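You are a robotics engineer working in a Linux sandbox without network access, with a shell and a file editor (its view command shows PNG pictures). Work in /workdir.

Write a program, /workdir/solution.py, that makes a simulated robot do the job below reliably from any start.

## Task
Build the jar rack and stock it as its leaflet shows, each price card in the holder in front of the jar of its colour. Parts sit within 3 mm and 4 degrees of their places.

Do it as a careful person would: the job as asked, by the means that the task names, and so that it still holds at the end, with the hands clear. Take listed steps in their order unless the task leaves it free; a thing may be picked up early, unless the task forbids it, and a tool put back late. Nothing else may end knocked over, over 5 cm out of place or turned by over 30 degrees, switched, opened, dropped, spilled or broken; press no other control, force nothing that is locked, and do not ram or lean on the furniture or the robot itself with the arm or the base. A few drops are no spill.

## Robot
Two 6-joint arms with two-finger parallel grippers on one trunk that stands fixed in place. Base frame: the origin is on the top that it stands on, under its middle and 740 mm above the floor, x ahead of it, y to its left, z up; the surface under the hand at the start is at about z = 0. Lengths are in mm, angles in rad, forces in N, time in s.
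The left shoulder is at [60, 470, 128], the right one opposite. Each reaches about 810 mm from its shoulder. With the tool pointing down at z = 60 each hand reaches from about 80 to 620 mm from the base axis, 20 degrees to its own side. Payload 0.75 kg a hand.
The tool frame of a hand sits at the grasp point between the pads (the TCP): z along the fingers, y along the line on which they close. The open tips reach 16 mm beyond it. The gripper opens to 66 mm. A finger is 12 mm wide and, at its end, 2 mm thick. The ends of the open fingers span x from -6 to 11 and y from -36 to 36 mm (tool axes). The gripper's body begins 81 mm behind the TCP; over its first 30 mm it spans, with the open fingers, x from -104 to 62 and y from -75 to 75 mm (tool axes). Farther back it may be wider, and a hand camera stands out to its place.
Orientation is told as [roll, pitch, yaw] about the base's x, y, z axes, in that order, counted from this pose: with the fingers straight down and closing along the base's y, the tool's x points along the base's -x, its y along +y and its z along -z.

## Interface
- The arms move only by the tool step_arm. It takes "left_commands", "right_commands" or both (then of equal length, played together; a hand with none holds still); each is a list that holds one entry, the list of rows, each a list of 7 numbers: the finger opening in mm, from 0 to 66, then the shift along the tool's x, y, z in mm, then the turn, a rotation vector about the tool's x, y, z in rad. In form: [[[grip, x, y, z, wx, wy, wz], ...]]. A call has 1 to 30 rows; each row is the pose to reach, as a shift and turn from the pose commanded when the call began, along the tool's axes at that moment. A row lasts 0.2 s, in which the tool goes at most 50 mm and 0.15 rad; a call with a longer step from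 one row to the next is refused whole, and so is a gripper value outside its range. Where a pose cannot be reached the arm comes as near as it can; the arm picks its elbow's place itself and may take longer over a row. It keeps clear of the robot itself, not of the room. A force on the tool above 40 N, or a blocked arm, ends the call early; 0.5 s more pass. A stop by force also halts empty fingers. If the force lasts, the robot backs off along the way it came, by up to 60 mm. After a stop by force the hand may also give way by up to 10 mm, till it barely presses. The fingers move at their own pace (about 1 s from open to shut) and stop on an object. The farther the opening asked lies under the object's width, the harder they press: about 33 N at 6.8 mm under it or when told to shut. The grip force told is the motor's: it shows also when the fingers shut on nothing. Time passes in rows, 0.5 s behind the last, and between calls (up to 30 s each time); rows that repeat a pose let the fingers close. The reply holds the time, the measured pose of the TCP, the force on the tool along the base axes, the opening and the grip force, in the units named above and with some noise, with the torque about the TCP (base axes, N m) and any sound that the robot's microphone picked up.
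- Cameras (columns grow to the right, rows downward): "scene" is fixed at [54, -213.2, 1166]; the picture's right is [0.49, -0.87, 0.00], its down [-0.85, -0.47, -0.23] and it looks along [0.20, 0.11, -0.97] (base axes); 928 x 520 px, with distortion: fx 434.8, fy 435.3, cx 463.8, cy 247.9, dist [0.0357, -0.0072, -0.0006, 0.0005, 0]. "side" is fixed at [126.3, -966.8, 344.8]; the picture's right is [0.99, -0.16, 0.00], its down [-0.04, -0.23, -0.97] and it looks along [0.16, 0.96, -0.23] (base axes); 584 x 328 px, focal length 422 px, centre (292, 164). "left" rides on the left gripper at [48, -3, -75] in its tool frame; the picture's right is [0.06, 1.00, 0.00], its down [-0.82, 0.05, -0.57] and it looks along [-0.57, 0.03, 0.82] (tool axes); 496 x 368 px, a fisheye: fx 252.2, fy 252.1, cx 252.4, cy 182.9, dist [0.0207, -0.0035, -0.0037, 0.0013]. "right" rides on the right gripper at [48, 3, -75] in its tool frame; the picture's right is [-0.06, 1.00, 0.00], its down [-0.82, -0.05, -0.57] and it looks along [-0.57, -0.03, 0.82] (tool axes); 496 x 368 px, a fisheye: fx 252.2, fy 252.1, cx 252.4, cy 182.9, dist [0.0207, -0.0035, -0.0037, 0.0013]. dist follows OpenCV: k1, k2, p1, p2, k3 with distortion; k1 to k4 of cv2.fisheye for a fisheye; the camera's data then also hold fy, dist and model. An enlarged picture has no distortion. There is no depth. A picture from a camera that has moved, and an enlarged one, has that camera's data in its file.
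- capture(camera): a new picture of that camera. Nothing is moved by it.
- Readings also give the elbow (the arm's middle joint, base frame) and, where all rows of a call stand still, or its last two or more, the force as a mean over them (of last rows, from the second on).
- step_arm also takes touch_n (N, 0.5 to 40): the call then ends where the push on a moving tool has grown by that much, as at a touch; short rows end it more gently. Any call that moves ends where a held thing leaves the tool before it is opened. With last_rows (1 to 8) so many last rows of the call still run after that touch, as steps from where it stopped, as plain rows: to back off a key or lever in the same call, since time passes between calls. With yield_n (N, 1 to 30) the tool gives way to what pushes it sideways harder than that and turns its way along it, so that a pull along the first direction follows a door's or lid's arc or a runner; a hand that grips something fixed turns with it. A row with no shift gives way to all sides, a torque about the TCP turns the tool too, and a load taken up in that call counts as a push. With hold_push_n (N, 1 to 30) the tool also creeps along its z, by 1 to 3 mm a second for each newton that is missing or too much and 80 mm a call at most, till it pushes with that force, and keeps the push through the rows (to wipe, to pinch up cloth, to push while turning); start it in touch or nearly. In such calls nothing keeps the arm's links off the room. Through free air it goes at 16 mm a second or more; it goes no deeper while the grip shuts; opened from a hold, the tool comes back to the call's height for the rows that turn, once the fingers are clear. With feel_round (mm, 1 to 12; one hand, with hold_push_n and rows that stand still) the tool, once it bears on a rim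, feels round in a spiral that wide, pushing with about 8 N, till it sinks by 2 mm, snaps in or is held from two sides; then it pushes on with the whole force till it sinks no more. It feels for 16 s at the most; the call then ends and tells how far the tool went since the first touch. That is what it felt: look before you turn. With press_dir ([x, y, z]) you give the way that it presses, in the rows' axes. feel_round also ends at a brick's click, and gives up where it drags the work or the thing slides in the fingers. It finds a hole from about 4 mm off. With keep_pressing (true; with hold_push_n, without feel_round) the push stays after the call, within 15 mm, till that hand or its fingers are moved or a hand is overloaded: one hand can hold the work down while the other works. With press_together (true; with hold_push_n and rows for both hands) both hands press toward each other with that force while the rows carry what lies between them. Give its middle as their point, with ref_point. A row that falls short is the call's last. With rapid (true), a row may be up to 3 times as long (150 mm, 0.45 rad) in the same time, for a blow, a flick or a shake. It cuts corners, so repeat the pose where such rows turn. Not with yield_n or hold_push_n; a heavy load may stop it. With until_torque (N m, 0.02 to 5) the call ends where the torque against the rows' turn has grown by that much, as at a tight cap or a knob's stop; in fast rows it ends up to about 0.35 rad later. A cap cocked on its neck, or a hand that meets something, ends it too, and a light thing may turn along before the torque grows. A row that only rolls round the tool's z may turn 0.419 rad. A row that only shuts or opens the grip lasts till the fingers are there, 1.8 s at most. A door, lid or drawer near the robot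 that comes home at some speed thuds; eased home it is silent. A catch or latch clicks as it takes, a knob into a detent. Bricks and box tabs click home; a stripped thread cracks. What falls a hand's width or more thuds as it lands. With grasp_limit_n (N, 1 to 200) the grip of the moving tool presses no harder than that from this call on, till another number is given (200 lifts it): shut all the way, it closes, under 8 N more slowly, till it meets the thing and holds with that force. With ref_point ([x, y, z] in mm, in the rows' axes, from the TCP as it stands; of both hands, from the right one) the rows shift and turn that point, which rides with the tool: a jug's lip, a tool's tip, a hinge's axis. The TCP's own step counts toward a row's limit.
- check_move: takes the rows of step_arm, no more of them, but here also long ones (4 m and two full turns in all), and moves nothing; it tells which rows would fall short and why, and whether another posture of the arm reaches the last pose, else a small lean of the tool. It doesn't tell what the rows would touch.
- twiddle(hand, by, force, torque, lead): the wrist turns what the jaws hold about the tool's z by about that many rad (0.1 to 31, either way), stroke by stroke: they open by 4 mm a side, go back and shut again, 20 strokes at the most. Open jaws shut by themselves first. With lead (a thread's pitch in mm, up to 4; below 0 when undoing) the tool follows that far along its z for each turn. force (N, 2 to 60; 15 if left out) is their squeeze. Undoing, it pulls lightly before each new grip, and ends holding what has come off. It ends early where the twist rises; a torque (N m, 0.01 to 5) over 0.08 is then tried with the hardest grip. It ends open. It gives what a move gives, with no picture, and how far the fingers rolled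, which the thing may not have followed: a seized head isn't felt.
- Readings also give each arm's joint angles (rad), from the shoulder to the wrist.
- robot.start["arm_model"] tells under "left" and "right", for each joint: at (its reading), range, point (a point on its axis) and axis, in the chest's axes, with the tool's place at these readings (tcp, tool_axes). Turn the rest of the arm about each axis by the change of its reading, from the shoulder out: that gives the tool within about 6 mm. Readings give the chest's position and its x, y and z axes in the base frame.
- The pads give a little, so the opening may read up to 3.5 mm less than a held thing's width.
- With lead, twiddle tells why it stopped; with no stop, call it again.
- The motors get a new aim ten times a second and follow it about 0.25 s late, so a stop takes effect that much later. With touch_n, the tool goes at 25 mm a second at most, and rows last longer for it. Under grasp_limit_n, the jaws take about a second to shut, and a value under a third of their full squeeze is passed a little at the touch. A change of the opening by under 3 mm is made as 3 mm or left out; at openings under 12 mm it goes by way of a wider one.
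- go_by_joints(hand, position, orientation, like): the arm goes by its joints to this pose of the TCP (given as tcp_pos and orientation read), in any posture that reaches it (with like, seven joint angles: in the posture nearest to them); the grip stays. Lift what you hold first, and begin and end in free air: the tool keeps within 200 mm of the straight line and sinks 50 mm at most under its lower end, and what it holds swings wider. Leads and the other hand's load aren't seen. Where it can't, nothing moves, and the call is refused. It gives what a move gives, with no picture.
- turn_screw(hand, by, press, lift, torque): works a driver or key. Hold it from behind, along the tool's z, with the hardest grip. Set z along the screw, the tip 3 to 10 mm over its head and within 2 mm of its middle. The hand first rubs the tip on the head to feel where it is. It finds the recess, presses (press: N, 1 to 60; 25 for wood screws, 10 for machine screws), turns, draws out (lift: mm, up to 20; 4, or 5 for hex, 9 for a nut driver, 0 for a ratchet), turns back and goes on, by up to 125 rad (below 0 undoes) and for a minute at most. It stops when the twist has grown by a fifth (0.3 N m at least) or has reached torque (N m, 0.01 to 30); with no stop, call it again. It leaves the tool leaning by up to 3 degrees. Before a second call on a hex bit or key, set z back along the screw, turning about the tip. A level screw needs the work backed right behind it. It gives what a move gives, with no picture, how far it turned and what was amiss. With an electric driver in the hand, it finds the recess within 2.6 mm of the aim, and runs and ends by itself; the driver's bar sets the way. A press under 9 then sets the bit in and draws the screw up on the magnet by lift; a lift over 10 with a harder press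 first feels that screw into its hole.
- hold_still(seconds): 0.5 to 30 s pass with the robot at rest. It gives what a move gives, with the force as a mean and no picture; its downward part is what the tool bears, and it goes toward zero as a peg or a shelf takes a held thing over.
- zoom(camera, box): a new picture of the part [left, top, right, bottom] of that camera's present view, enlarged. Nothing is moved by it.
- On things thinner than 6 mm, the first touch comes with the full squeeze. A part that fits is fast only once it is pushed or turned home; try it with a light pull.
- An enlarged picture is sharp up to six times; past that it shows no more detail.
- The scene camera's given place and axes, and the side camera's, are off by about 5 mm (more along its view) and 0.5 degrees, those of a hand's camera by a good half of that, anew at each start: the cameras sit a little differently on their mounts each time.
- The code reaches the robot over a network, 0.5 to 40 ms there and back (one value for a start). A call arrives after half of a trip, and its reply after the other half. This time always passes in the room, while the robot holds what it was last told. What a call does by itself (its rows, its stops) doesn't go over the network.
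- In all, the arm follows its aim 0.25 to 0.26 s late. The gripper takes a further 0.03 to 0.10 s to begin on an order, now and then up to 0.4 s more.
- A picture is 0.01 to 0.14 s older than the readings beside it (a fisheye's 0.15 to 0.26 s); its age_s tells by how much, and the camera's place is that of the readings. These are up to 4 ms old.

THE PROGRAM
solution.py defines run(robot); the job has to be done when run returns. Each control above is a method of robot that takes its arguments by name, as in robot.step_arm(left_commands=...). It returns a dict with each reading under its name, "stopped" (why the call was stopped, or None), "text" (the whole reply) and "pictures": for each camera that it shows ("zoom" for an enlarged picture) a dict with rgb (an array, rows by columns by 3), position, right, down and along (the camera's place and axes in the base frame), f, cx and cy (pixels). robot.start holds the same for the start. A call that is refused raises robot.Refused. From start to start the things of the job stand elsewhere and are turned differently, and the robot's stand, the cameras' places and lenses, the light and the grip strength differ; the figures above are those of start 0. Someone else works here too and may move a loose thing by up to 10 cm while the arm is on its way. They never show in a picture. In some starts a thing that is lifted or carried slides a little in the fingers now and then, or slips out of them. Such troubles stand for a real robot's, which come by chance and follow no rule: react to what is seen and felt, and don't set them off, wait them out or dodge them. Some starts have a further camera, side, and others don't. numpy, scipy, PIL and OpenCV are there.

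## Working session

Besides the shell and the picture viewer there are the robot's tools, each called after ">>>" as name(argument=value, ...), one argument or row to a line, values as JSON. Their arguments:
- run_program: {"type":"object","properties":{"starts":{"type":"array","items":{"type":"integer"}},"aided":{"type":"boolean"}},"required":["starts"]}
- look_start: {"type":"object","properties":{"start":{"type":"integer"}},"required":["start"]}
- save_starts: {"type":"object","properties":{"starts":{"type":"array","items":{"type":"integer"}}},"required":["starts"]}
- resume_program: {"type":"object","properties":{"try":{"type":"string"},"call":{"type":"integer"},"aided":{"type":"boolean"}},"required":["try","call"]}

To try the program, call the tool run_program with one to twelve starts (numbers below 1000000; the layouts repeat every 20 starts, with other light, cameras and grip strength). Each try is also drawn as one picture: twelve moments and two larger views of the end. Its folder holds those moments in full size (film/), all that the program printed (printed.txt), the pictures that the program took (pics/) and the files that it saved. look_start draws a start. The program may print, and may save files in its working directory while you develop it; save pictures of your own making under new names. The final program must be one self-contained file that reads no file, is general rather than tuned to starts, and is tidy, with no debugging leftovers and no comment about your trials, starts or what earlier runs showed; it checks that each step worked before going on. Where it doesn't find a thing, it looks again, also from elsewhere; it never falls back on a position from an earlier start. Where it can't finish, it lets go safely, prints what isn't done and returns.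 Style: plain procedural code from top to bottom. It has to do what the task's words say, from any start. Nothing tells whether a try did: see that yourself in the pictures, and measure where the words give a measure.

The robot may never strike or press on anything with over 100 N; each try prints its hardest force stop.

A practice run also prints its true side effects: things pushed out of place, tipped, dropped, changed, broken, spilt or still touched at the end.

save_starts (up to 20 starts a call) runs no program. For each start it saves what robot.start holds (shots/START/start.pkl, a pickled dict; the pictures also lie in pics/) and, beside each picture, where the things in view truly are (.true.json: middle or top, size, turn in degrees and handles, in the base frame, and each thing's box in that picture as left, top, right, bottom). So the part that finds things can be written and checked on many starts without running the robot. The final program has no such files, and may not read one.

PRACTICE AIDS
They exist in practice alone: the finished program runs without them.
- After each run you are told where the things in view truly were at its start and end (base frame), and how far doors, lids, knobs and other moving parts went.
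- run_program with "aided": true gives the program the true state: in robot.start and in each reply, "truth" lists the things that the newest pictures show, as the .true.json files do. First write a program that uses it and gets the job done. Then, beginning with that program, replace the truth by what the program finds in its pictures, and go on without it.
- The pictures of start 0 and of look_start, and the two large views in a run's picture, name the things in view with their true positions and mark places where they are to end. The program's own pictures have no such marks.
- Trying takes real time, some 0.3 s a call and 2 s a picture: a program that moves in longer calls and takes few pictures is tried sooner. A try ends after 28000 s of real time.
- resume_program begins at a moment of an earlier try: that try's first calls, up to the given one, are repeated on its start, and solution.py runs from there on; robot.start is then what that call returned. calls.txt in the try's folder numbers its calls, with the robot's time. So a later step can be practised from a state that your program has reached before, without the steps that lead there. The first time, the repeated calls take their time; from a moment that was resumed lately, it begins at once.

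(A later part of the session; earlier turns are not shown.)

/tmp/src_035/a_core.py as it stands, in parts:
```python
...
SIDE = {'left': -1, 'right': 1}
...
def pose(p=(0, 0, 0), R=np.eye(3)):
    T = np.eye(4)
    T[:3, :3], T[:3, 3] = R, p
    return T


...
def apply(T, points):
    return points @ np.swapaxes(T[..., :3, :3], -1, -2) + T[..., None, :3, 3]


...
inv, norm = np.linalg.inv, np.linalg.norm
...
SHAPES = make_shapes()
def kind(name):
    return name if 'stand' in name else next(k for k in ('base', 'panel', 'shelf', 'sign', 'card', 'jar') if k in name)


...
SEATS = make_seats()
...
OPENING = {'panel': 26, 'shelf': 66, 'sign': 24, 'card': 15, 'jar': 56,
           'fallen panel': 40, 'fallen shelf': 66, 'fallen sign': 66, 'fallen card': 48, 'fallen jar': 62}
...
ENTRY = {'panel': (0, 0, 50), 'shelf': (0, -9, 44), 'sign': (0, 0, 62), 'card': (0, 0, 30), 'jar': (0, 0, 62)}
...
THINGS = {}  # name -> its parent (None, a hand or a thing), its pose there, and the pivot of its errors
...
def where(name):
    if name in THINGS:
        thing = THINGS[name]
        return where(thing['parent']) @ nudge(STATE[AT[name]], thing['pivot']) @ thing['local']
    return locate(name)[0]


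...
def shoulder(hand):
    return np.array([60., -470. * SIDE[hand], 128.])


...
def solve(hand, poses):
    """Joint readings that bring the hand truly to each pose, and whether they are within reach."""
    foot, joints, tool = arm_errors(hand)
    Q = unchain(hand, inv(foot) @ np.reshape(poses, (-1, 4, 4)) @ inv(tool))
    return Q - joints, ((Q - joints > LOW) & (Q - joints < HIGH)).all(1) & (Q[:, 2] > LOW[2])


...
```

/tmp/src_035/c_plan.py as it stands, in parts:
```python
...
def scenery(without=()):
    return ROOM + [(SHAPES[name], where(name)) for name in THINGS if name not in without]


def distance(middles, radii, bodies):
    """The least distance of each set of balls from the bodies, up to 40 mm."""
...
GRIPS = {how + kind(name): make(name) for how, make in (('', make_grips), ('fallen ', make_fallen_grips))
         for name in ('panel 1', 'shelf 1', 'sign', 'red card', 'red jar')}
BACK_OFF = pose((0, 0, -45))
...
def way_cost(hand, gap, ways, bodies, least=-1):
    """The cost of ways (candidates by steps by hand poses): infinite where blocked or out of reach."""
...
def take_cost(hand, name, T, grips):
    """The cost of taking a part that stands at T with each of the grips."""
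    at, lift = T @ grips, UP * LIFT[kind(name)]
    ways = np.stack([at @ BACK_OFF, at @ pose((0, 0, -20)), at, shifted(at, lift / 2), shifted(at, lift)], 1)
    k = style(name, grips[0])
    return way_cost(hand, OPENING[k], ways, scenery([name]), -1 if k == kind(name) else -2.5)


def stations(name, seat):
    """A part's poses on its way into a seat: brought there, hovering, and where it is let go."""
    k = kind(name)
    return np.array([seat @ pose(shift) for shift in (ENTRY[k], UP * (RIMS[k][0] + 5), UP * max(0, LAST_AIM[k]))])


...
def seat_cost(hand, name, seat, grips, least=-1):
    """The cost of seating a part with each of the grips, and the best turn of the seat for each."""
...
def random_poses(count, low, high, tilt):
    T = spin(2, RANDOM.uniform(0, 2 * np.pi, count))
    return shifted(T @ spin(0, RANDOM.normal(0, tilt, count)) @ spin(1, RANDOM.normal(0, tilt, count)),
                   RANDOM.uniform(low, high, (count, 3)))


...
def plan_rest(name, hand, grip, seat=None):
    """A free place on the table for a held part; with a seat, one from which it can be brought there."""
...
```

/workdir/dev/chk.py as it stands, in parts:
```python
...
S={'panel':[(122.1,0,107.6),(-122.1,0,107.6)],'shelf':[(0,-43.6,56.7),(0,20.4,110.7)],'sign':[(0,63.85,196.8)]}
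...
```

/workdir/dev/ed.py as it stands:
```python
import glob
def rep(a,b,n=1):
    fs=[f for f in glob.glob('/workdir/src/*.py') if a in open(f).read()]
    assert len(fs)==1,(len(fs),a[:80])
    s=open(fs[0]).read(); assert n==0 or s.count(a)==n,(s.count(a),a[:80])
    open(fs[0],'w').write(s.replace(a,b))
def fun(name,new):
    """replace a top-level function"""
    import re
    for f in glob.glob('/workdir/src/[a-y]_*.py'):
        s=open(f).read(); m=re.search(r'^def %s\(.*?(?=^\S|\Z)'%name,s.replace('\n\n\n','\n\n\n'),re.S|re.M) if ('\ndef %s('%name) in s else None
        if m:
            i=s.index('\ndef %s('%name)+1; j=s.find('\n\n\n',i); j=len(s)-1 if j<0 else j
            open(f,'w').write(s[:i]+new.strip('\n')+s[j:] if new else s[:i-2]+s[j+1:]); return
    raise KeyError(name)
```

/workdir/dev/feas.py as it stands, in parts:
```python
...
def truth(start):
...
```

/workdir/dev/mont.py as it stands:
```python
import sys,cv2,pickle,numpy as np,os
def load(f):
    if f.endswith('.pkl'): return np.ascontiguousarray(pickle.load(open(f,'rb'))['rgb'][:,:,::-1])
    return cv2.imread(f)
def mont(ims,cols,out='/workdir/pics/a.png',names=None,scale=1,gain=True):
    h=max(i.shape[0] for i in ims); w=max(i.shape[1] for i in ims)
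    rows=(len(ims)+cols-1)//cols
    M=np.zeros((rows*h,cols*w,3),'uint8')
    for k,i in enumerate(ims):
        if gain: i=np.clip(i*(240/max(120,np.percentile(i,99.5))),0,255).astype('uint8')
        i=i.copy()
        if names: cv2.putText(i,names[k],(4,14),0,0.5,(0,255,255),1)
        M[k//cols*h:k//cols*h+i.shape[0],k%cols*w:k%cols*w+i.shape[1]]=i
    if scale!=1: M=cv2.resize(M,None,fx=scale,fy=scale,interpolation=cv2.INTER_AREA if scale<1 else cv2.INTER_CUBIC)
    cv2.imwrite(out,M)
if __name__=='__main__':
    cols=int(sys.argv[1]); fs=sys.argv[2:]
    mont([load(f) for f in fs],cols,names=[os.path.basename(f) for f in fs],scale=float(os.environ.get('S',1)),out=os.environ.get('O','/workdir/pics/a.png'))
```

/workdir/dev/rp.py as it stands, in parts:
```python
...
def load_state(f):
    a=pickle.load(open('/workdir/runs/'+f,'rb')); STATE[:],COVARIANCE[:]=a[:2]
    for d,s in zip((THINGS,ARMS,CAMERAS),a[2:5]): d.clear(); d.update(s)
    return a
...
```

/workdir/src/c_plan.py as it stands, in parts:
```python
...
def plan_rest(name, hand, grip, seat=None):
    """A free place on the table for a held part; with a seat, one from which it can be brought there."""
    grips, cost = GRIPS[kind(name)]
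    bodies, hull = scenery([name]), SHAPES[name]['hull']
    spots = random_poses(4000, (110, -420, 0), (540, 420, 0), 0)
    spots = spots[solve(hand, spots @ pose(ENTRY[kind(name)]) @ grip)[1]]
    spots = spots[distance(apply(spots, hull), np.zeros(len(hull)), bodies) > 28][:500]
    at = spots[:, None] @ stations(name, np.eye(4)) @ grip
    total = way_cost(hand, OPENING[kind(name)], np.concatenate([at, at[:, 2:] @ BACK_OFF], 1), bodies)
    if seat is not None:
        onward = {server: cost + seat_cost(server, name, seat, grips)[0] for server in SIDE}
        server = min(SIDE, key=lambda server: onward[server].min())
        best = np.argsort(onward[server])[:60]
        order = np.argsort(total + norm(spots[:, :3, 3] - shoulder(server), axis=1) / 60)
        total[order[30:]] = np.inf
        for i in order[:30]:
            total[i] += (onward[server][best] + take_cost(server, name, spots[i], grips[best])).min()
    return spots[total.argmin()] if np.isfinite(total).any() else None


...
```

```bash
cd /workdir; grep " pic " runs/035_start60/log.txt | awk '$1>=1055 && $1<=1072' | cut -c1-100; cat > /tmp/t1.py <<'E'
from rp import *
import sys,time
a=load_state('035_start60/s%s.pkl'%sys.argv[1])
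name='green jar'; hand=THINGS[name]['parent']; print(hand)
support,local=SEATS[name]; seat=where(support)@local; hold=inv(where(name))@where(hand)
print(hold.round(2), seat[:3,3])
for n in THINGS:
    if THINGS[n]['parent'] is None: print(n, where(n)[:3,3].round())
grips,cost=GRIPS['jar']
for s in SIDE:
    c=cost+seat_cost(s,name,seat,grips)[0]; print(s,np.isfinite(c).sum(),np.sort(c)[:5], len(c))
for i in range(6):
    t=time.time(); r=plan_rest(name,hand,hold,seat); print(None if r is None else r[:3,3], time.time()-t)
E
cat dev/common.py | head -20
```

```text
1059 1873    pic 344 scene f454 panelst 0.74/51 panel1 0.73/5 panel2 0.70/8 cardst 0.47/38 signst 0.
1060 1874    pic 345 scene f1744 panelst 0.86/55 panel1 0.64/32 panel2 0.42/9 signst 0.54/25 sign 0.
1061 1884    pic 346 scene f454 panelst 0.75/51 panel1 0.56/5 panel2 0.79/8 cardst 0.44/38 signst 0.
1062 1885    pic 347 scene f1744 panelst 0.83/54 panel1 0.64/32 panel2 0.46/9 signst 0.56/25 sign 0.
1063 1895    pic 348 scene f454 panelst 0.75/51 panel1 0.67/4 panel2 0.79/8 cardst 0.45/38 signst 0.
1064 1896    pic 349 scene f1744 panelst 0.83/54 panel1 0.66/32 panel2 0.46/9 signst 0.56/25 sign 0.
1065 1897    pic 350 right f226 panel1 0.88/23 base 0.86/45 shelf2 0.90/3 greenjar 0.79/24
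1066 1898    pic 351 scene f2722 panel2 0.76/39 cardst 0.72/66 sign 0.81/117 shelf2 0.61/14 purpleja
1067 1907    pic 352 scene f454 panelst 0.75/51 panel1 0.67/4 panel2 0.79/8 cardst 0.44/38 signst 0.
1068 1908    pic 353 scene f1745 panelst 0.82/54 panel1 0.62/32 panel2 0.46/9 signst 0.55/25 sign 0.
1069 1909    pic 354 right f214 panel1 0.89/20 base 0.85/46 shelf2 0.92/3 greenjar 0.81/21
1070 1910    pic 355 scene f2719 panel2 0.75/39 cardst 0.67/69 sign 0.82/116 shelf2 0.65/15 purpleja
import sys,time,glob,json,pickle,os
sys.path.insert(0,'/workdir/dev')
from mont import mont
for f in sorted(glob.glob('/workdir/src/[a-z]_*.py')): exec(compile(open(f).read(),f,'exec'))
np.set_printoptions(linewidth=200,suppress=True,precision=2)
_s=open('/workdir/dev/feas.py').read(); exec(_s[_s.index('def truth'):_s.index('if __name__')])
```

```bash
cd /workdir; PYTHONPATH=dev python3 /tmp/t1.py 344 | grep -v " pic "
```

```text
Traceback (most recent call last):
  File "/tmp/t1.py", line 1, in <module>
    from rp import *
  File "/workdir/dev/rp.py", line 1, in <module>
    from common import *
  File "/workdir/dev/common.py", line 3, in <module>
    from mont import mont
  File "/workdir/dev/mont.py", line 1, in <module>
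    import sys,cv2,pickle,numpy as np,os
ModuleNotFoundError: No module named 'cv2'
```

```bash
cd /workdir; echo $PYTHONPATH; cp /tmp/t1.py dev/t1.py; python3 dev/t1.py 344 | grep -v " pic "
```

```text
right
[[-0.71  0.71 -0.    0.46]
 [ 0.71  0.71  0.   -0.46]
 [ 0.   -0.   -1.   43.98]
 [ 0.    0.    0.    1.  ]] [166.32 134.83  55.58]
panel stand [535. 259.  -0.]
card stand [ 449. -270.    0.]
sign stand [474.  17.  -0.]
base [227.  82.   0.]
left 696 [1.24 1.24 1.24 1.24 1.24] 720
right 0 [inf inf inf inf inf] 720
None 2.740694046020508
None 2.6870956420898438
None 2.647578239440918
[172.93 -66.5    0.  ] 2.661318063735962
None 2.723144292831421
None 2.6816329956054688
```

```bash
cd /workdir; cat >> dev/t1.py <<'E'
grip=hold
bodies, hull = scenery([name]), SHAPES[name]['hull']
spots = random_poses(4000, (110, -420, 0), (540, 420, 0), 0)
spots = spots[solve(hand, spots @ pose(ENTRY[kind(name)]) @ grip)[1]]; print(len(spots))
spots = spots[distance(apply(spots, hull), np.zeros(len(hull)), bodies) > 28]; print(len(spots))
at = spots[:, None] @ stations(name, np.eye(4)) @ grip
t=time.time();total = way_cost(hand, OPENING[kind(name)], np.concatenate([at, at[:, 2:] @ BACK_OFF], 1), bodies); print(np.isfinite(total).sum(),time.time()-t)
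onward = {server: cost + seat_cost(server, name, seat, grips)[0] for server in SIDE}
server='left'
best = np.argsort(onward[server])[:60]
print(grips[best][:,:3,2].round(2)[:60:6])
order = np.argsort(total + norm(spots[:, :3, 3] - shoulder(server), axis=1) / 60)
for i in order[:60]:
    t=time.time()
    print(spots[i][:2,3].round(), '%.1f'%total[i], '%.1f'%(onward[server][best] + take_cost(server, name, spots[i], grips[best])).min(), '%.1f'%(onward[server] + take_cost(server, name, spots[i], grips)).min(), '%.2f'%(time.time()-t))
E
sed -i 's/for i in range(6)/for i in range(0)/' dev/t1.py; python3 dev/t1.py 344 | grep -v " pic "
```

```text
right
[[-0.71  0.71 -0.    0.46]
 [ 0.71  0.71  0.   -0.46]
 [ 0.   -0.   -1.   43.98]
 [ 0.    0.    0.    1.  ]] [166.32 134.83  55.58]
panel stand [535. 259.  -0.]
card stand [ 449. -270.    0.]
sign stand [474.  17.  -0.]
base [227.  82.   0.]
left 696 [1.24 1.24 1.24 1.24 1.24] 720
right 0 [inf inf inf inf inf] 720
1915
912
835 0.833970308303833
[[ 0.13  0.48 -0.87]
 [-0.25 -0.43 -0.87]
 [-0.25  0.43 -0.87]
 [ 0.13 -0.48 -0.87]
 [-0.43 -0.25 -0.87]
 [ 0.48 -0.13 -0.87]
 [ 0.43 -0.25 -0.87]
 [ 0.43  0.25 -0.87]
 [ 0.1   0.37 -0.92]
 [ 0.33  0.19 -0.92]]
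[143. -51.] 0.0 inf 2.9 0.63
[128. -57.] 0.1 inf 2.8 0.59
[122. -62.] 0.0 inf 2.8 0.62
[119. -70.] 0.0 inf 2.8 0.53
[179. -57.] 0.1 inf 3.0 0.60
[150. -69.] 0.0 inf 2.6 0.52
[131. -75.] 0.0 inf 2.7 0.55
[165. -69.] 0.0 inf 2.7 0.55
[136. -45.] 0.5 inf 2.8 0.70
[135. -78.] 0.0 inf 2.7 0.50
[126. -74.] 0.1 inf 2.7 0.56
[133. -84.] 0.0 inf 2.6 0.48
[142. -72.] 0.2 inf 2.7 0.54
[207. -64.] 0.1 inf 3.3 0.57
[140. -85.] 0.0 inf 2.6 0.49
[163. -80.] 0.0 inf 2.7 0.48
[213. -70.] 0.0 inf 3.1 0.60
[171. -77.] 0.1 inf 2.7 0.52
[181. -80.] 0.0 inf 2.8 0.50
[212. -70.] 0.1 inf 3.4 0.54
[197. -71.] 0.1 inf 2.9 0.59
[197. -75.] 0.1 inf 3.0 0.56
[186. -82.] 0.0 inf 2.8 0.47
[152. -86.] 0.1 inf 2.7 0.48
[126. -93.] 0.0 inf 2.6 0.39
[150. -85.] 0.1 inf 2.7 0.51
[196. -83.] 0.0 inf 2.9 0.42
[130. -48.] 0.8 inf 2.8 0.76
[110. -98.] 0.0 inf 2.6 0.38
[180. -89.] 0.0 inf 2.8 0.39
[165. -91.] 0.0 inf 2.7 0.39
[135. -97.] 0.0 inf 2.7 0.37
[152. -95.] 0.0 inf 2.7 0.41
[167. -93.] 0.0 inf 2.8 0.36
[ 113. -100.] 0.0 inf 2.6 0.37
[136. -86.] 0.2 inf 2.6 0.45
[166. -95.] 0.0 inf 2.8 0.35
[157. -45.] 0.8 inf 2.9 0.76
[186. -92.] 0.0 inf 2.9 0.35
[169. -97.] 0.0 inf 2.8 0.34
[219. -86.] 0.0 inf 3.2 0.37
[223. -83.] 0.0 inf 3.2 0.38
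[213. -86.] 0.1 inf 3.1 0.39
[149. -52.] 0.8 inf 2.9 0.69
[ 142. -104.] 0.0 inf 2.7 0.33
[227. -85.] 0.0 inf 3.3 0.38
[211. -70.] 0.4 inf 3.2 0.55
[ 174. -101.] 0.0 inf 2.9 0.34
[200. -96.] 0.0 inf 3.2 0.32
[ 137. -109.] 0.0 inf 2.8 0.29
[140. -54.] 0.9 inf 2.9 0.67
[239. -87.] 0.0 inf 3.7 0.34
[142. -91.] 0.4 inf 2.6 0.43
[257. -83.] 0.0 inf 4.6 0.37
[ 208. -102.] 0.0 inf 3.3 0.27
[ 206. -102.] 0.0 inf 3.3 0.31
[235. -94.] 0.0 inf 3.7 0.33
[ 217. -100.] 0.0 inf 3.4 0.29
[258. -77.] 0.2 inf 5.7 0.40
[230. -86.] 0.2 inf 3.4 0.39
```

View /workdir/runs/035_start60/film.png

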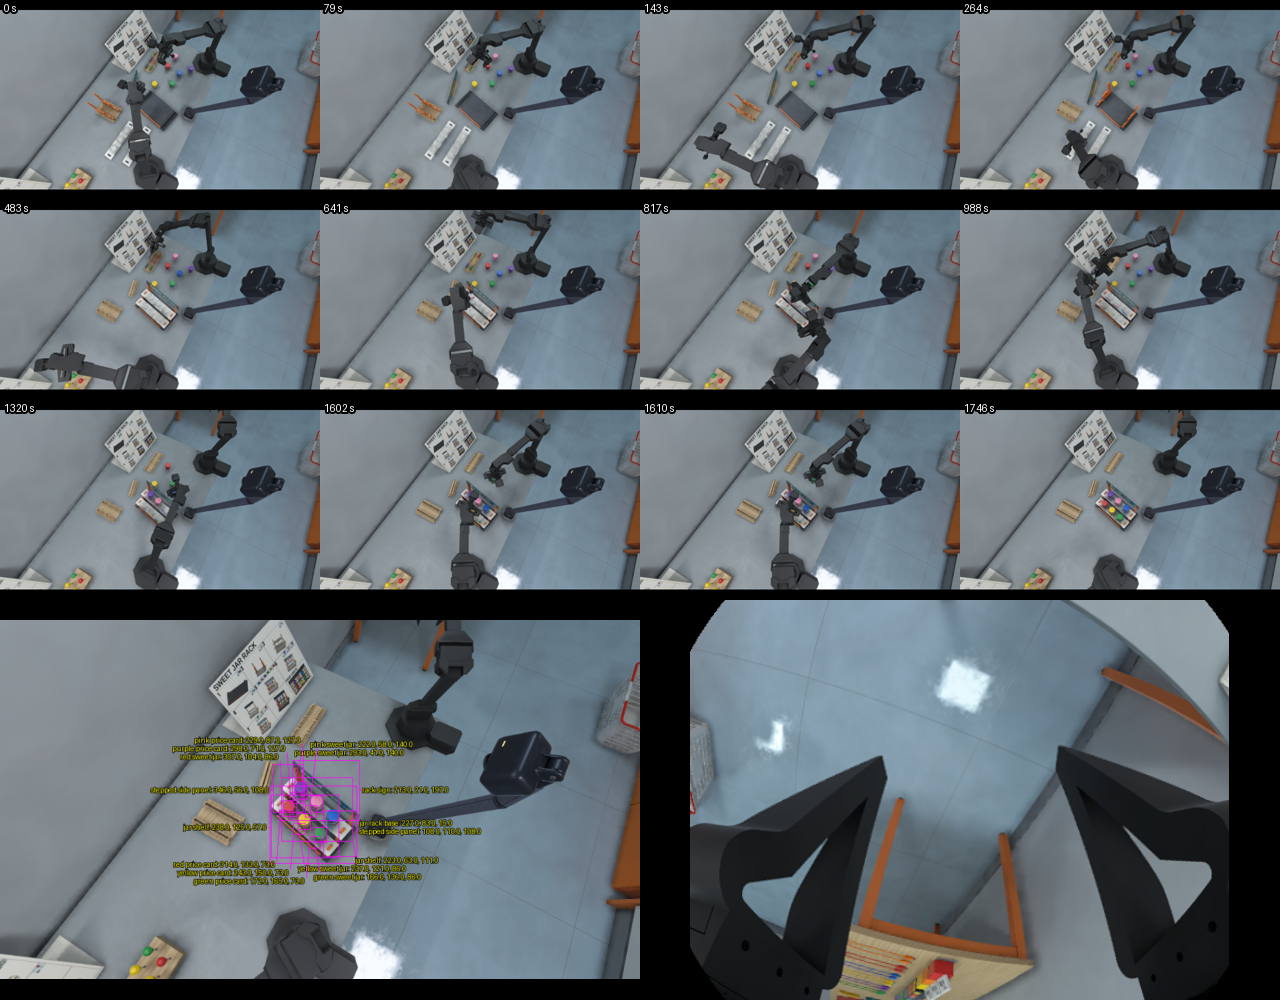

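```bash
cd /workdir; cat > dev/x.py <<'E'
from ed import *
rep("""        best = np.argsort(onward[server])[:60]
""","")
rep("total[i] += (onward[server][best] + take_cost(server, name, spots[i], grips[best])).min()","total[i] += (onward[server] + take_cost(server, name, spots[i], grips)).min()")
E
python3 dev/x.py; cat dev/chk.py; python3 dev/chk.py 035 | cut -c1-260; grep "seated" runs/035_start63/log.txt | tail -16
```

```text
import sys,pickle,glob,numpy as np
# last truth of each thing against its seat
S={'panel':[(122.1,0,107.6),(-122.1,0,107.6)],'shelf':[(0,-43.6,56.7),(0,20.4,110.7)],'sign':[(0,63.85,196.8)]}
for row,(y,z) in ((('purple','pink','blue'),(20.4,109.1)),(('red','yellow','green'),(-43.6,55.1))):
    for i,c in enumerate(row):
        S[c+' sweet']=[((i-1)*72,y+5.1,z+30.5)]; S[c+' price']=[((i-1)*72,y-24.6,z+17.5)]
for r in sorted(glob.glob('/workdir/runs/%s*'%sys.argv[1])):
    try: tr=pickle.load(open(r+'/truth.pkl','rb'))
    except Exception: continue
    if not tr: continue
    last={}
    for c,n,t in tr:
        g={}
        for x in t: g.setdefault(x['name'],[]).append(x)
        for k,v in g.items():
            if len(v)>=len(last.get(k,[])): last[k]=v
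    b=last['jar rack base'][0]; a=np.radians(b['yaw']); R=np.array([[np.cos(a),np.sin(a),0],[-np.sin(a),np.cos(a),0],[0,0,1]])
    out=[]
    for k,v in last.items():
        key=[s for s in S if s in k and not (s=='shelf' and 'base' in k)]
        if not key: continue
        for x in v:
            p=R@(np.array(x['centre'])-[*b['centre'][:2],0]); e=min(np.linalg.norm(p-s) for s in S[key[0]])
            dy=0 if 'sweet' in k else abs((x['yaw']-b['yaw']+180)%360-180)
            out.append((e,x['tilt'],dy,k))
    print(r.split('/')[-1],'max off %.1f'%max(o[0] for o in out),'tilts',[(o[3][:10],o[1]) for o in out if o[1]>=2],[(o[3],round(o[0],1),o[2]) for o in out if o[0]>2.5 or o[2]>2])
035_start60 max off 1.9 tilts [] []
035_start62 max off 2.4 tilts [] []
035_start63 max off 3.2 tilts [] [('red sweet jar', np.float64(3.2), 0), ('red price card', np.float64(2.5), 1.0), ('purple sweet jar', np.float64(2.7), 0)]
035_start65 max off 1.6 tilts [] []
035_start67 max off 2.4 tilts [] []
035_start68 max off 2.6 tilts [('yellow pri', 3)] [('yellow sweet jar', np.float64(2.6), 0)]
035_start69 max off 2.1 tilts [('yellow pri', 3)] []
035_start71 max off 2.2 tilts [] []
035_start73 max off 2.1 tilts [] []
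035_start74 max off 1.3 tilts [] []
035_start76 max off 1.9 tilts [] []
035_start77 max off 330.5 tilts [('blue price', 4)] [('blue sweet jar', np.float64(178.2), 0), ('blue price card', np.float64(330.5), 93.0)]
 916 1493 seated green card 0.76 69.60 [-2.5 -0.7 -0. ] [ 0.1  0.1 -1.3]
 934 1522 seated green card 0.79 97.60 [ 0.2 -0.3 -0. ] [-0.3 -0.2  0.2]
 968 1574 seated green jar 0.82 67.60 [ 0.2  0.2 -0. ] [-0.1  1.1 -0.7]
 970 1575 seated sign 0.78 203.20 [ 1.7 -0.1  0. ] [-0.4  0.3 -0.1]
 972 1577 seated purple jar 0.79 71.60 [-1.5 -0.6 -0. ] [ 0.9 -2.   0.4]
 974 1579 seated pink jar 0.79 76.40 [ 0.4  0.1 -0.1] [ 0.3  0.4 -0.4]
 978 1586 seated blue jar 0.88 44.00 [-2.  -0.9 -0. ] [ 0.2 -0.5 -1.5]
 980 1588 seated red jar 0.70 45.20 [-1.6  0.1 -0. ] [-0.9 -1.6 -0. ]
 982 1589 seated yellow jar 0.90 40.00 [0.4 0.1 0. ] [-0.   0.2 -0.6]
 985 1592 seated green jar 0.76 71.60 [ 0.1  0.1 -0. ] [ 0.1  0.8 -0.6]
 989 1597 seated purple card 0.75 104.80 [ 0.   0.1 -0.3] [ 0.1 -0.1  0.4]
 992 1600 seated pink card 0.78 103.20 [-0.8  0.4 -0.3] [-0.4 -0.2 -0.2]
 995 1602 seated blue card 0.76 90.20 [-0.8  0.3 -0.1] [ 0.4 -0.3  0.1]
1001 1609 seated red card 0.52 199.80 [ 0.7 -0.   0. ] [-0.4 -0.3  0.7]
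1004 1612 seated yellow card 0.86 119.00 [ 0.7 -0.1  0. ] [-0.5 -0.1  0.4]
1007 1615 seated green card 0.67 88.80 [ 0.2 -0.4 -0.2] [-0.2 -0.2  0.3]
```

```bash
cd /workdir; cat src/a_core.py
```

```text
"""Builds the sweet jar rack and stocks it, in the order of its leaflet.

One Kalman filter holds the places of the parts, of the cameras and the arms' errors. It is fed
by fitting the parts' edges to pictures. Moves are planned against the same model of the table.
Lengths are in mm, angles in rad. A part's origin is the middle of its foot; its front is -y.
"""
import itertools

import cv2
import numpy as np
from scipy.spatial.distance import cdist
from scipy.spatial.transform import Rotation

SIDE = {'left': -1, 'right': 1}
OTHER = {'left': 'right', 'right': 'left'}
UP = np.array([0., 0., 1.])
DEG = np.pi / 180
RANDOM = np.random.default_rng(0)


class Setback(Exception):
    """A step did not work; the parts are looked for again and the step is tried anew."""


class NoWay(Setback):
    """No free way was found; nothing has moved."""


# ---------------------------------------------------------------- geometry

def turn(vector):
    return cv2.Rodrigues(np.array(vector, float))[0]


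def turn_of(R):
    return Rotation.from_matrix(R[..., :3, :3]).as_rotvec()


def pose(p=(0, 0, 0), R=np.eye(3)):
    T = np.eye(4)
    T[:3, :3], T[:3, 3] = R, p
    return T


def flat(x, y, z=0, yaw=0):
    return pose((x, y, z), turn(UP * yaw))


def shifted(T, shift):
    T = T.copy()
    T[..., :3, 3] += shift
    return T


def nudge(d, pivot=np.zeros(3)):
    """The pose change of a turn d[:3] about the pivot and a shift d[3:]."""
    R = turn(d[:3])
    return pose(pivot - R @ pivot + d[3:], R)


def apply(T, points):
    return points @ np.swapaxes(T[..., :3, :3], -1, -2) + T[..., None, :3, 3]


def corners(low, high):
    return np.array(list(itertools.product(*zip(low, high))))


def twist(R, p):
    """Maps a small turn and shift at p, along the axes R, to a turn and shift at the origin."""
    return np.block([[R, np.zeros((3, 3))], [np.cross(p, R.T).T, R]])


def spin(axis, angles, offset=(0, 0, 0)):
    T = np.tile(pose(offset), (len(angles), 1, 1))
    i, j = (axis + 1) % 3, (axis + 2) % 3
    T[:, i, i] = T[:, j, j] = np.cos(angles)
    T[:, j, i], T[:, i, j] = np.sin(angles), -np.sin(angles)
    return T


inv, norm = np.linalg.inv, np.linalg.norm


# ---------------------------------------------------------------- the parts

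COLOURS = {'orange': (230, 115, 40), 'teal': (56, 98, 103), 'wood': (186, 160, 124),
           'red': (220, 85, 85), 'yellow': (240, 205, 40), 'green': (95, 185, 120),
           'blue': (70, 125, 220), 'purple': (150, 110, 205), 'pink': (240, 160, 200)}
GREYS = {'white': 3, 'table': 2, 'dark': 1, 'glass': 0}
MATERIALS = list(COLOURS) + list(GREYS)
ROWS = {'shelf 2': ('purple', 'pink', 'blue'), 'shelf 1': ('red', 'yellow', 'green')}
SWEETS = ROWS['shelf 2'] + ROWS['shelf 1']
CARDS, JARS = ([colour + what for colour in SWEETS] for what in (' card', ' jar'))
SOCKET_X, BASE_TOP, SHELF_TOP, PITCH, RING_Y, HOLDER_Y = 122.1, 14.1, 7.2, 72, 5.1, -24.6
STEPS = {'shelf 1': (-43.6, 33.8), 'shelf 2': (20.4, 87.8)}


def prism(outline, axis, low, high, material):
    """A convex piece: its planes, and its edges with the normals of the faces that meet there."""
    A, B = (np.insert(np.array(outline, float), axis, level, 1) for level in sorted((low, high)))
    A1, B1, n, along = np.roll(A, -1, 0), np.roll(B, -1, 0), len(A), np.eye(3)[axis]
    sides = np.cross(A1 - A, along)
    sides *= (np.sign((sides * (A - A.mean(0))).sum(1)) / norm(sides, axis=1))[:, None]
    normals = np.vstack([sides, -along, along])
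    return dict(normal=normals, offset=(normals * np.vstack([A, A[0], B[0]])).sum(1),
                start=np.vstack([A, B, A]), end=np.vstack([A1, B1, B]), face1=np.vstack([sides] * 3),
                face2=np.vstack([[-along] * n, [along] * n, np.roll(sides, 1, 0)]),
                low=A.min(0)[None], high=B.max(0)[None], material=[MATERIALS.index(material)])


def box(x0, x1, y0, y1, z0, z1, material):
    return prism([(x0, y0), (x1, y0), (x1, y1), (x0, y1)], 2, z0, z1, material)


def disc(x, y, radius, z0, z1, material):
    a = np.arange(24) * np.pi / 12
    return prism(np.c_[x + radius * np.cos(a), y + radius * np.sin(a)], 2, z0, z1, material)


def socket(x, y, half_x, half_y, wall, funnel, z0, z1, material):
    return [prism([(c + s * h, z0), (c + s * (h + wall), z0), (c + s * (h + wall), z1),
                   (c + s * (h + funnel), z1), (c + s * h, z1 - 1.5 * funnel)],
                  axis, c2 - h2 - wall, c2 + h2 + wall, material)
            for s in (-1, 1) for axis, c, h, c2, h2 in ((1, x, half_x, y, half_y), (0, y, half_y, x, half_x))]


def tab(y0, y1, z0, z1, bevel):
    outline = [(y0, z0), (y1, z0), (y1, z1 - bevel), (y1 - bevel, z1), (y0 + bevel, z1), (y0, z1 - bevel)]
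    return prism(outline, 0, -4, 4, 'orange')


def shape(pieces):
    """Joins convex pieces, and sets sample points along their edges every 1.5 mm."""
    S = {key: np.concatenate([p[key] for p in pieces]) for key in pieces[0]}
    planes = np.array([len(p['offset']) for p in pieces])
    length = norm(S['end'] - S['start'], axis=1)
    counts = np.maximum(1, (length / 1.5).astype(int))
    edge = np.repeat(np.arange(len(counts)), counts)
    part = np.concatenate([(np.arange(c) + 0.5) / c for c in counts])
    span = (S['end'] - S['start'])[edge]
    S.update(first=np.cumsum(planes) - planes, piece=np.repeat(np.arange(len(pieces)), planes),
             point=S['start'][edge] + span * part[:, None], tangent=span / length[edge, None],
             face1=S['face1'][edge], face2=S['face2'][edge], inset=np.minimum(part, 1 - part) * length[edge],
             paint=np.repeat(S['material'], 3 * (planes - 2))[edge], rank=np.arange(len(edge)) * 0.618034 % 1,
             edge=edge, bounds=np.array([S['low'].min(0), S['high'].max(0)]))
    hull, gaps = [], norm(S['point'], axis=1) + 100
    while gaps.max() > 13:
        hull.append(S['point'][gaps.argmax()])
        gaps = np.minimum(gaps, norm(S['point'] - hull[-1], axis=1))
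    S['hull'] = np.array(hull)
    return S


def make_shapes():
    base = [box(-145, 145, -85.4, 85.4, 0, BASE_TOP, 'dark'), box(-110, 110, -82.6, -76, BASE_TOP, 17, 'orange')]
    panel = [box(-4, 4, -75, 75, 0, 33.8, 'orange'), box(-4, 4, -11.4, 75, 33.8, 87.8, 'orange'),
             box(-4, 4, 52.8, 75, 87.8, 164.8, 'orange'), tab(52.8, 61.2, 164.8, 187, 2.5), tab(66.5, 75, 164.8, 187, 2.5)]
    panel += [tab(y - 12, y + 12, z, z + 14, 3) for y, z in STEPS.values()]
    shelf = [box(-117.2, 117.2, -29, 29, 0, SHELF_TOP, 'white')]
    sign = [box(-140, 140, -1.9, 1.9, 9.6, 55, 'teal'), box(-117.3, 117.3, -1.9, 1.9, 0, 9.6, 'teal')]
    panel_stand = [box(-59.8, 59.8, -82.7, 82.7, 0, 10, 'wood')]
    for s in (-1, 1):
        base += socket(s * SOCKET_X, 0, 4.1, 75.1, 4.3, 1.6, BASE_TOP, 30, 'dark')
        shelf += [box(s * 126.8, s * 140, -29, 29, 0, SHELF_TOP, 'white')]
        shelf += [box(s * 117.2, s * 126.8, t * 12.8, t * 29, 0, SHELF_TOP, 'white') for t in (-1, 1)]
        sign += [box(s * 126.7, s * 140, -1.9, 1.9, 0, 9.6, 'teal')]
        panel_stand += socket(s * 35, 0, 4.5, 75.5, 3.8, 1.5, 10, 26.2, 'wood')
    card_stand = [box(-102.3, 102.3, -35.3, 35.3, 0, 8, 'wood')]
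    for s in (-1, 0, 1):
        shelf += [disc(s * PITCH, RING_Y, 24.1, SHELF_TOP, 13.5, 'white')]
        shelf += socket(s * PITCH, HOLDER_Y, 25.5, 1.2, 3.1, 0.9, SHELF_TOP, 17.5, 'white')
        card_stand += [box(s * 68 - 29.3, s * 68 + 29.3, y - 5.2, y + 5.2, 8, 17.4, 'wood') for y in (-22.3, 22.3)]
    pieces = {'base': base, 'panel': panel, 'shelf': shelf, 'sign': sign, 'panel stand': panel_stand,
              'sign stand': [box(-70, 70, -21.9, 21.9, 0, 8, 'wood'), box(-60, 60, -13.3, 13.3, 8, 22.5, 'wood')],
              'card stand': card_stand}
    for colour in SWEETS:
        pieces[colour + ' jar'] = [disc(0, 0, 20.3, 47.4, 60, colour), disc(0, 0, 20, 0, 47.4, 'glass')]
        pieces[colour + ' card'] = [box(-24.9, 24.9, -0.8, 0.8, 0, 34, colour)]
    shapes = {name: shape(p) for name, p in pieces.items()}
    for jar in JARS:
        shapes[jar]['inset'] += 2  # a round rim has no corners to keep away from
    for name in ('panel', 'shelf'):
        shapes[name + ' 1'] = shapes[name + ' 2'] = shapes.pop(name)
    return shapes


SHAPES = make_shapes()


def kind(name):
    return name if 'stand' in name else next(k for k in ('base', 'panel', 'shelf', 'sign', 'card', 'jar') if k in name)


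def make_seats():
    """The parts in the leaflet's order, each with what it rests on and its pose there."""
    seats = {'panel 2': ('base', flat(-SOCKET_X, 0, BASE_TOP)), 'panel 1': ('base', flat(SOCKET_X, 0, BASE_TOP))}
    seats.update({shelf: ('base', flat(0, y, BASE_TOP + z)) for shelf, (y, z) in STEPS.items()})
    seats['sign'] = ('base', flat(0, 63.85, BASE_TOP + 155.2))
    for (what, y), shelf, i in itertools.product(((' card', HOLDER_Y), (' jar', RING_Y)), ROWS, range(3)):
        seats[ROWS[shelf][i] + what] = (shelf, flat((i - 1) * PITCH, y, SHELF_TOP))
    return seats


SEATS = make_seats()

# Per kind of part: its width in the fingers, the opening for taking it, the heights over its seat at
# which it can catch, where it is brought first (seen from the seat), how far it is lifted when taken,
# and the height over its seat to which the soft arm is aimed last.
WIDTH = {'panel': 8, 'shelf': 58, 'sign': 4, 'card': 1.6, 'jar': 40.6,
         'fallen panel': 22.2, 'fallen shelf': 58, 'fallen sign': 55, 'fallen card': 34, 'fallen jar': 40}
OPENING = {'panel': 26, 'shelf': 66, 'sign': 24, 'card': 15, 'jar': 56,
           'fallen panel': 40, 'fallen shelf': 66, 'fallen sign': 66, 'fallen card': 48, 'fallen jar': 62}
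RIMS = {'panel': (16,), 'shelf': (14,), 'sign': (31.7, 9.6), 'card': (10.3,), 'jar': (6.3,)}
ENTRY = {'panel': (0, 0, 50), 'shelf': (0, -9, 44), 'sign': (0, 0, 62), 'card': (0, 0, 30), 'jar': (0, 0, 62)}
LIFT = {'panel': 55, 'shelf': 55, 'sign': 50, 'card': 55, 'jar': 80}
LAST_AIM = {'panel': -5, 'shelf': -5, 'sign': -5, 'card': 4.5, 'jar': -2}


# ---------------------------------------------------------------- the filter's state

ARM_ERRORS = {'foot': [0.015] * 3 + [3] * 3, 'joints': [0.015, 0.02, 0.025, 0.05, 0.05, 0.05],
              'tool': [0.004] * 3 + [0.6] * 3, 'play': [0.004] * 3 + [0.8] * 3, 'camera': [0.008] * 3 + [3] * 3}
BLOCKS = ['scene'] + [hand + ' ' + error for hand in SIDE for error in ARM_ERRORS] + list(SHAPES)
AT = {name: slice(6 * i, 6 * i + 6) for i, name in enumerate(BLOCKS)}
STATE = np.zeros(6 * len(BLOCKS))
COVARIANCE = np.eye(len(STATE))
THINGS = {}  # name -> its parent (None, a hand or a thing), its pose there, and the pivot of its errors
LOST = set()  # things that are not where the filter holds them to be
TAKEN_FROM = {}  # part -> what it last stood on, and its pose there
ARMS = {}  # hand -> its readings, its last command and its camera's data


def reset(block, sigma):
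    at = AT[block]
    STATE[at] = COVARIANCE[at] = COVARIANCE[:, at] = 0
    COVARIANCE[at, at] = np.diag(np.square(sigma))


def loosen(block, sigma):
    COVARIANCE[AT[block], AT[block]] += np.diag(np.square(sigma))


def relax(block, sigma, kept):
    """Lets an error fade to the kept share, and be replaced by a new one."""
    at = AT[block]
    STATE[at] *= kept
    COVARIANCE[at] *= kept
    COVARIANCE[:, at] *= kept
    loosen(block, np.array(sigma) * np.sqrt(1 - kept ** 2))


def put(name, parent, local, sigma):
    THINGS[name] = dict(parent=parent, local=local, sigma=sigma, pivot=np.zeros(3) if parent in SIDE else local[:3, 3])
    reset(name, sigma)


def held_by(hand):
    return next((name for name, thing in THINGS.items() if thing['parent'] == hand), None)


def locate(name):
    """The pose of a thing or a hand, and how it moves with the filter's state."""
    J = np.zeros((6, len(STATE)))
    if name is None:
        return np.eye(4), J
    if name in SIDE:
        frames = links(name, ARMS[name]['q'])[0]
        T = frames[5]
        J[:, AT[name + ' foot']] = twist(np.eye(3), shoulder(name))
        J[:, AT[name + ' tool']] = J[:, AT[name + ' play']] = twist(T[:3, :3], T[:3, 3])
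        for i, (F, axis) in enumerate(zip(frames, AXES)):
            J[:, AT[name + ' joints'].start + i] = twist(F[:3, :3], F[:3, 3])[:, axis] * (SIDE[name] if axis == 2 else 1)
        return T, J
    thing = THINGS[name]
    T, J = locate(thing['parent'])
    J[:, AT[name]] = twist(T[:3, :3], apply(T, thing['pivot'][None])[0])
    return T @ nudge(STATE[AT[name]], thing['pivot']) @ thing['local'], J


def where(name):
    if name in THINGS:
        thing = THINGS[name]
        return where(thing['parent']) @ nudge(STATE[AT[name]], thing['pivot']) @ thing['local']
    return locate(name)[0]


def hull_of(*names):
    return np.vstack([apply(where(name), SHAPES[name]['hull']) for name in names])


# ---------------------------------------------------------------- the arms

AXES = (2, 1, 1, 2, 1, 2)
UPPER_ARM, ELBOW_BEND, FOREARM, WRIST = 305.94, 0.1974, 300., 199.8
LOW = np.array([-2.2, -1.7, 0.4, -2.9, 0.25, -2.9])
HIGH = np.array([2.2, 1.19, 2.95, 2.9, 2.1, 2.9])
HAND_DOWN = np.diag([-1., 1., -1.])


def shoulder(hand):
    return np.array([60., -470. * SIDE[hand], 128.])


def chain(hand, Q):
    """The six link frames for each row of joint angles, as the motors tell them."""
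    elbow = UPPER_ARM * np.array([np.sin(ELBOW_BEND), 0, np.cos(ELBOW_BEND)])
    frames = [np.eye(4)]
    for q, axis, offset in zip(np.atleast_2d(Q).T, AXES, (shoulder(hand), 0, elbow, UP * FOREARM, 0, UP * WRIST)):
        frames.append(frames[-1] @ spin(axis, q * (SIDE[hand] if axis == 2 else 1), offset))
    return np.stack(frames[1:], 1)


def unchain(hand, poses):
    """The joint angles for poses of the hand, as the motors tell them."""
    T, s = np.reshape(poses, (-1, 4, 4)), SIDE[hand]
    w = T[:, :3, 3] - T[:, :3, 2] * WRIST - shoulder(hand)
    heading = np.arctan2(w[:, 1], w[:, 0])
    bend = np.arccos(np.clip(((w * w).sum(1) - UPPER_ARM ** 2 - FOREARM ** 2) / (2 * UPPER_ARM * FOREARM), -1, 1))
    lift = np.arctan2(norm(w[:, :2], axis=1), w[:, 2]) - np.arctan2(np.sin(bend), UPPER_ARM / FOREARM + np.cos(bend))
    M = np.swapaxes(spin(2, heading) @ spin(1, lift + bend), 1, 2) @ T
    return np.c_[s * heading, lift - ELBOW_BEND, bend + ELBOW_BEND, s * np.arctan2(M[:, 1, 2], M[:, 0, 2]),
                 np.arccos(M[:, 2, 2].clip(-1, 1)), s * np.arctan2(M[:, 2, 1], -M[:, 2, 0])]


def arm_errors(hand):
    foot, joints, tool, play = (STATE[AT[hand + ' ' + error]] for error in ('foot', 'joints', 'tool', 'play'))
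    return nudge(foot, shoulder(hand)), joints, nudge(tool + play)


def links(hand, Q):
    """The link frames as they truly lie."""
    foot, joints, tool = arm_errors(hand)
    frames = foot @ chain(hand, Q + joints)
    frames[:, 5] = frames[:, 5] @ tool
    return frames


def solve(hand, poses):
    """Joint readings that bring the hand truly to each pose, and whether they are within reach."""
    foot, joints, tool = arm_errors(hand)
    Q = unchain(hand, inv(foot) @ np.reshape(poses, (-1, 4, 4)) @ inv(tool))
    return Q - joints, ((Q - joints > LOW) & (Q - joints < HIGH)).all(1) & (Q[:, 2] > LOW[2])


def balls(xs, ys, zs, radius):
    return [(x, y, z, radius) for x in xs for y in ys for z in zs]


FINGER = np.array(balls((-3, 2, 7), [1.2], [14], 2) + balls((-4, 1, 6), [2], [7], 3) + balls((-5, 0, 6), [4], [-1], 4.5)
                  + balls((-7, 6), [7], [-11], 7) + balls((-9, 6), [10], [-22], 10) + balls((-11, 7), [13], [-35], 12)
                  + balls((-15, 0, 14), [14], (-50, -66), 13))
PALM = np.array(balls((-18, 15), np.arange(-70, 71, 10), [-77], 5) + balls((-8, 6), np.arange(-60, 61, 20), [-88], 15)
                + balls((32, 47), (-6, 6), [-90], 16) + balls([52], (-8, 8), [-79], 10) + balls([-9], [0], [-120], 32)
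                + balls((-52, -72, -92), [0], [-118], 26) + balls([0], [0], (-160, -200), 42))
UPPER_BALLS = np.array(balls([0], [0], (70, 140, 210), 48) + balls([15], [0], [290], 62))
FOREARM_BALLS = np.array(balls([0], [0], [0], 55) + balls([0], [0], np.arange(60, 271, 35), 36))


def hand_balls(gap):
    finger = FINGER + [0, gap / 2, 0, 0]
    return np.vstack([finger, finger * [1, -1, 1, 1], PALM])


def arm_balls(frames, gap, load=np.zeros((0, 3))):
    """Middles and radii of the balls that stand for an arm: upper arm, forearm, hand, load."""
    groups = ((1, UPPER_BALLS), (2, FOREARM_BALLS), (5, hand_balls(gap)), (5, np.c_[load, np.zeros(len(load))]))
    return (np.concatenate([apply(frames[:, link], b[:, :3]) for link, b in groups], 1),
            np.concatenate([b[:, 3] for _, b in groups]))


def present_balls(hand):
    middles, radii = arm_balls(links(hand, ARMS[hand]['q']), ARMS[hand]['gap'])
    return middles[0], radii
```

```bash
cd /workdir; cat > dev/chk2.py <<'E'
import sys,pickle,glob,numpy as np
np.set_printoptions(linewidth=200,suppress=True,precision=1)
exec(open('/workdir/dev/chk.py').read().split('for r in sorted')[0])
J=[];SH=[];JR=[]
for r in sorted(sum((glob.glob('/workdir/runs/%s*'%a) for a in sys.argv[1:]),[])):
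    try: tr=pickle.load(open(r+'/truth.pkl','rb'))
    except Exception: continue
    if not tr: continue
    last={}
    for c,n,t in tr:
        g={}
        for x in t: g.setdefault(x['name'],[]).append(x)
        for k,v in g.items():
            if len(v)>=len(last.get(k,[])): last[k]=v
    b=last['jar rack base'][0]; a=np.radians(b['yaw']); R=np.array([[np.cos(a),np.sin(a),0],[-np.sin(a),np.cos(a),0],[0,0,1]])
    out={}
    for k,v in last.items():
        key=[s for s in S if s in k and not (s=='shelf' and 'base' in k)]
        if not key: continue
        for x in v:
            p=R@(np.array(x['centre'])-[*b['centre'][:2],0]); i=np.argmin([np.linalg.norm(p-s) for s in S[key[0]]]); e=p-S[key[0]][i]
            if np.linalg.norm(e)<8: out[key[0]+(str(i) if len(S[key[0]])>1 else '')]=e
    if '63' in r[-2:]: print(b['centre'],b['yaw']); [print(k,v) for k,v in out.items()]
    for k,e in out.items():
        if 'sweet' in k:
            s=out.get('shelf1' if k.split()[0] in('purple','pink','blue') else 'shelf0')
            if s is not None: J.append(e); JR.append(e-s)
        if 'shelf' in k: SH.append(e)
for n,A in (('jar',J),('jar rel',JR),('shelf',SH)):
    A=np.array(A); d=np.linalg.norm(A,axis=1); print(n,len(A),A.mean(0).round(2),A.std(0).round(2),np.percentile(d,[50,90,97,100]))
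print(tr[-1][2][0])
E
python3 dev/chk2.py 031 035
```

```text
[238.0, -156.0, 15.0] -170.0
panel0 [-0.3 -0.2  0.4]
panel1 [-0.9 -0.7  0.4]
shelf1 [-0.6 -1.   0.3]
shelf0 [-0.7 -0.9  0.3]
sign [-0.1 -0.9  0.2]
red sweet [-2.2 -2.2  0.4]
red price [-1.3 -2.1  0.4]
yellow sweet [-0.9 -0.9  0.4]
yellow price [-1.  -0.7  0.4]
green sweet [-1.5  0.7  0.4]
green price [-0.8 -0.2  0.4]
purple sweet [-1.1 -2.5  0.4]
purple price [-0.1 -1.4  0.4]
pink sweet [-0.8 -1.   0.4]
pink price [-1.  -1.7  0.4]
jar 116 [-0.3 -0.3  0.4] [0.8 1.  0. ] [1.2 2.  2.4 3.2]
jar rel 116 [-0.1 -0.1  0.1] [0.6 0.6 0. ] [0.7 1.3 1.7 1.9]
shelf 47 [-0.2 -0.2  0.3] [0.7 0.8 0. ] [1.  1.6 1.8 1.9]
{'name': 'jar rack base', 'centre': [304.0, -48.0, 15.0], 'size': [290.0, 170.0, 30.0], 'yaw': -174.0, 'tilt': 0, 'foot_top_z': [0.0, 30.0]}
```

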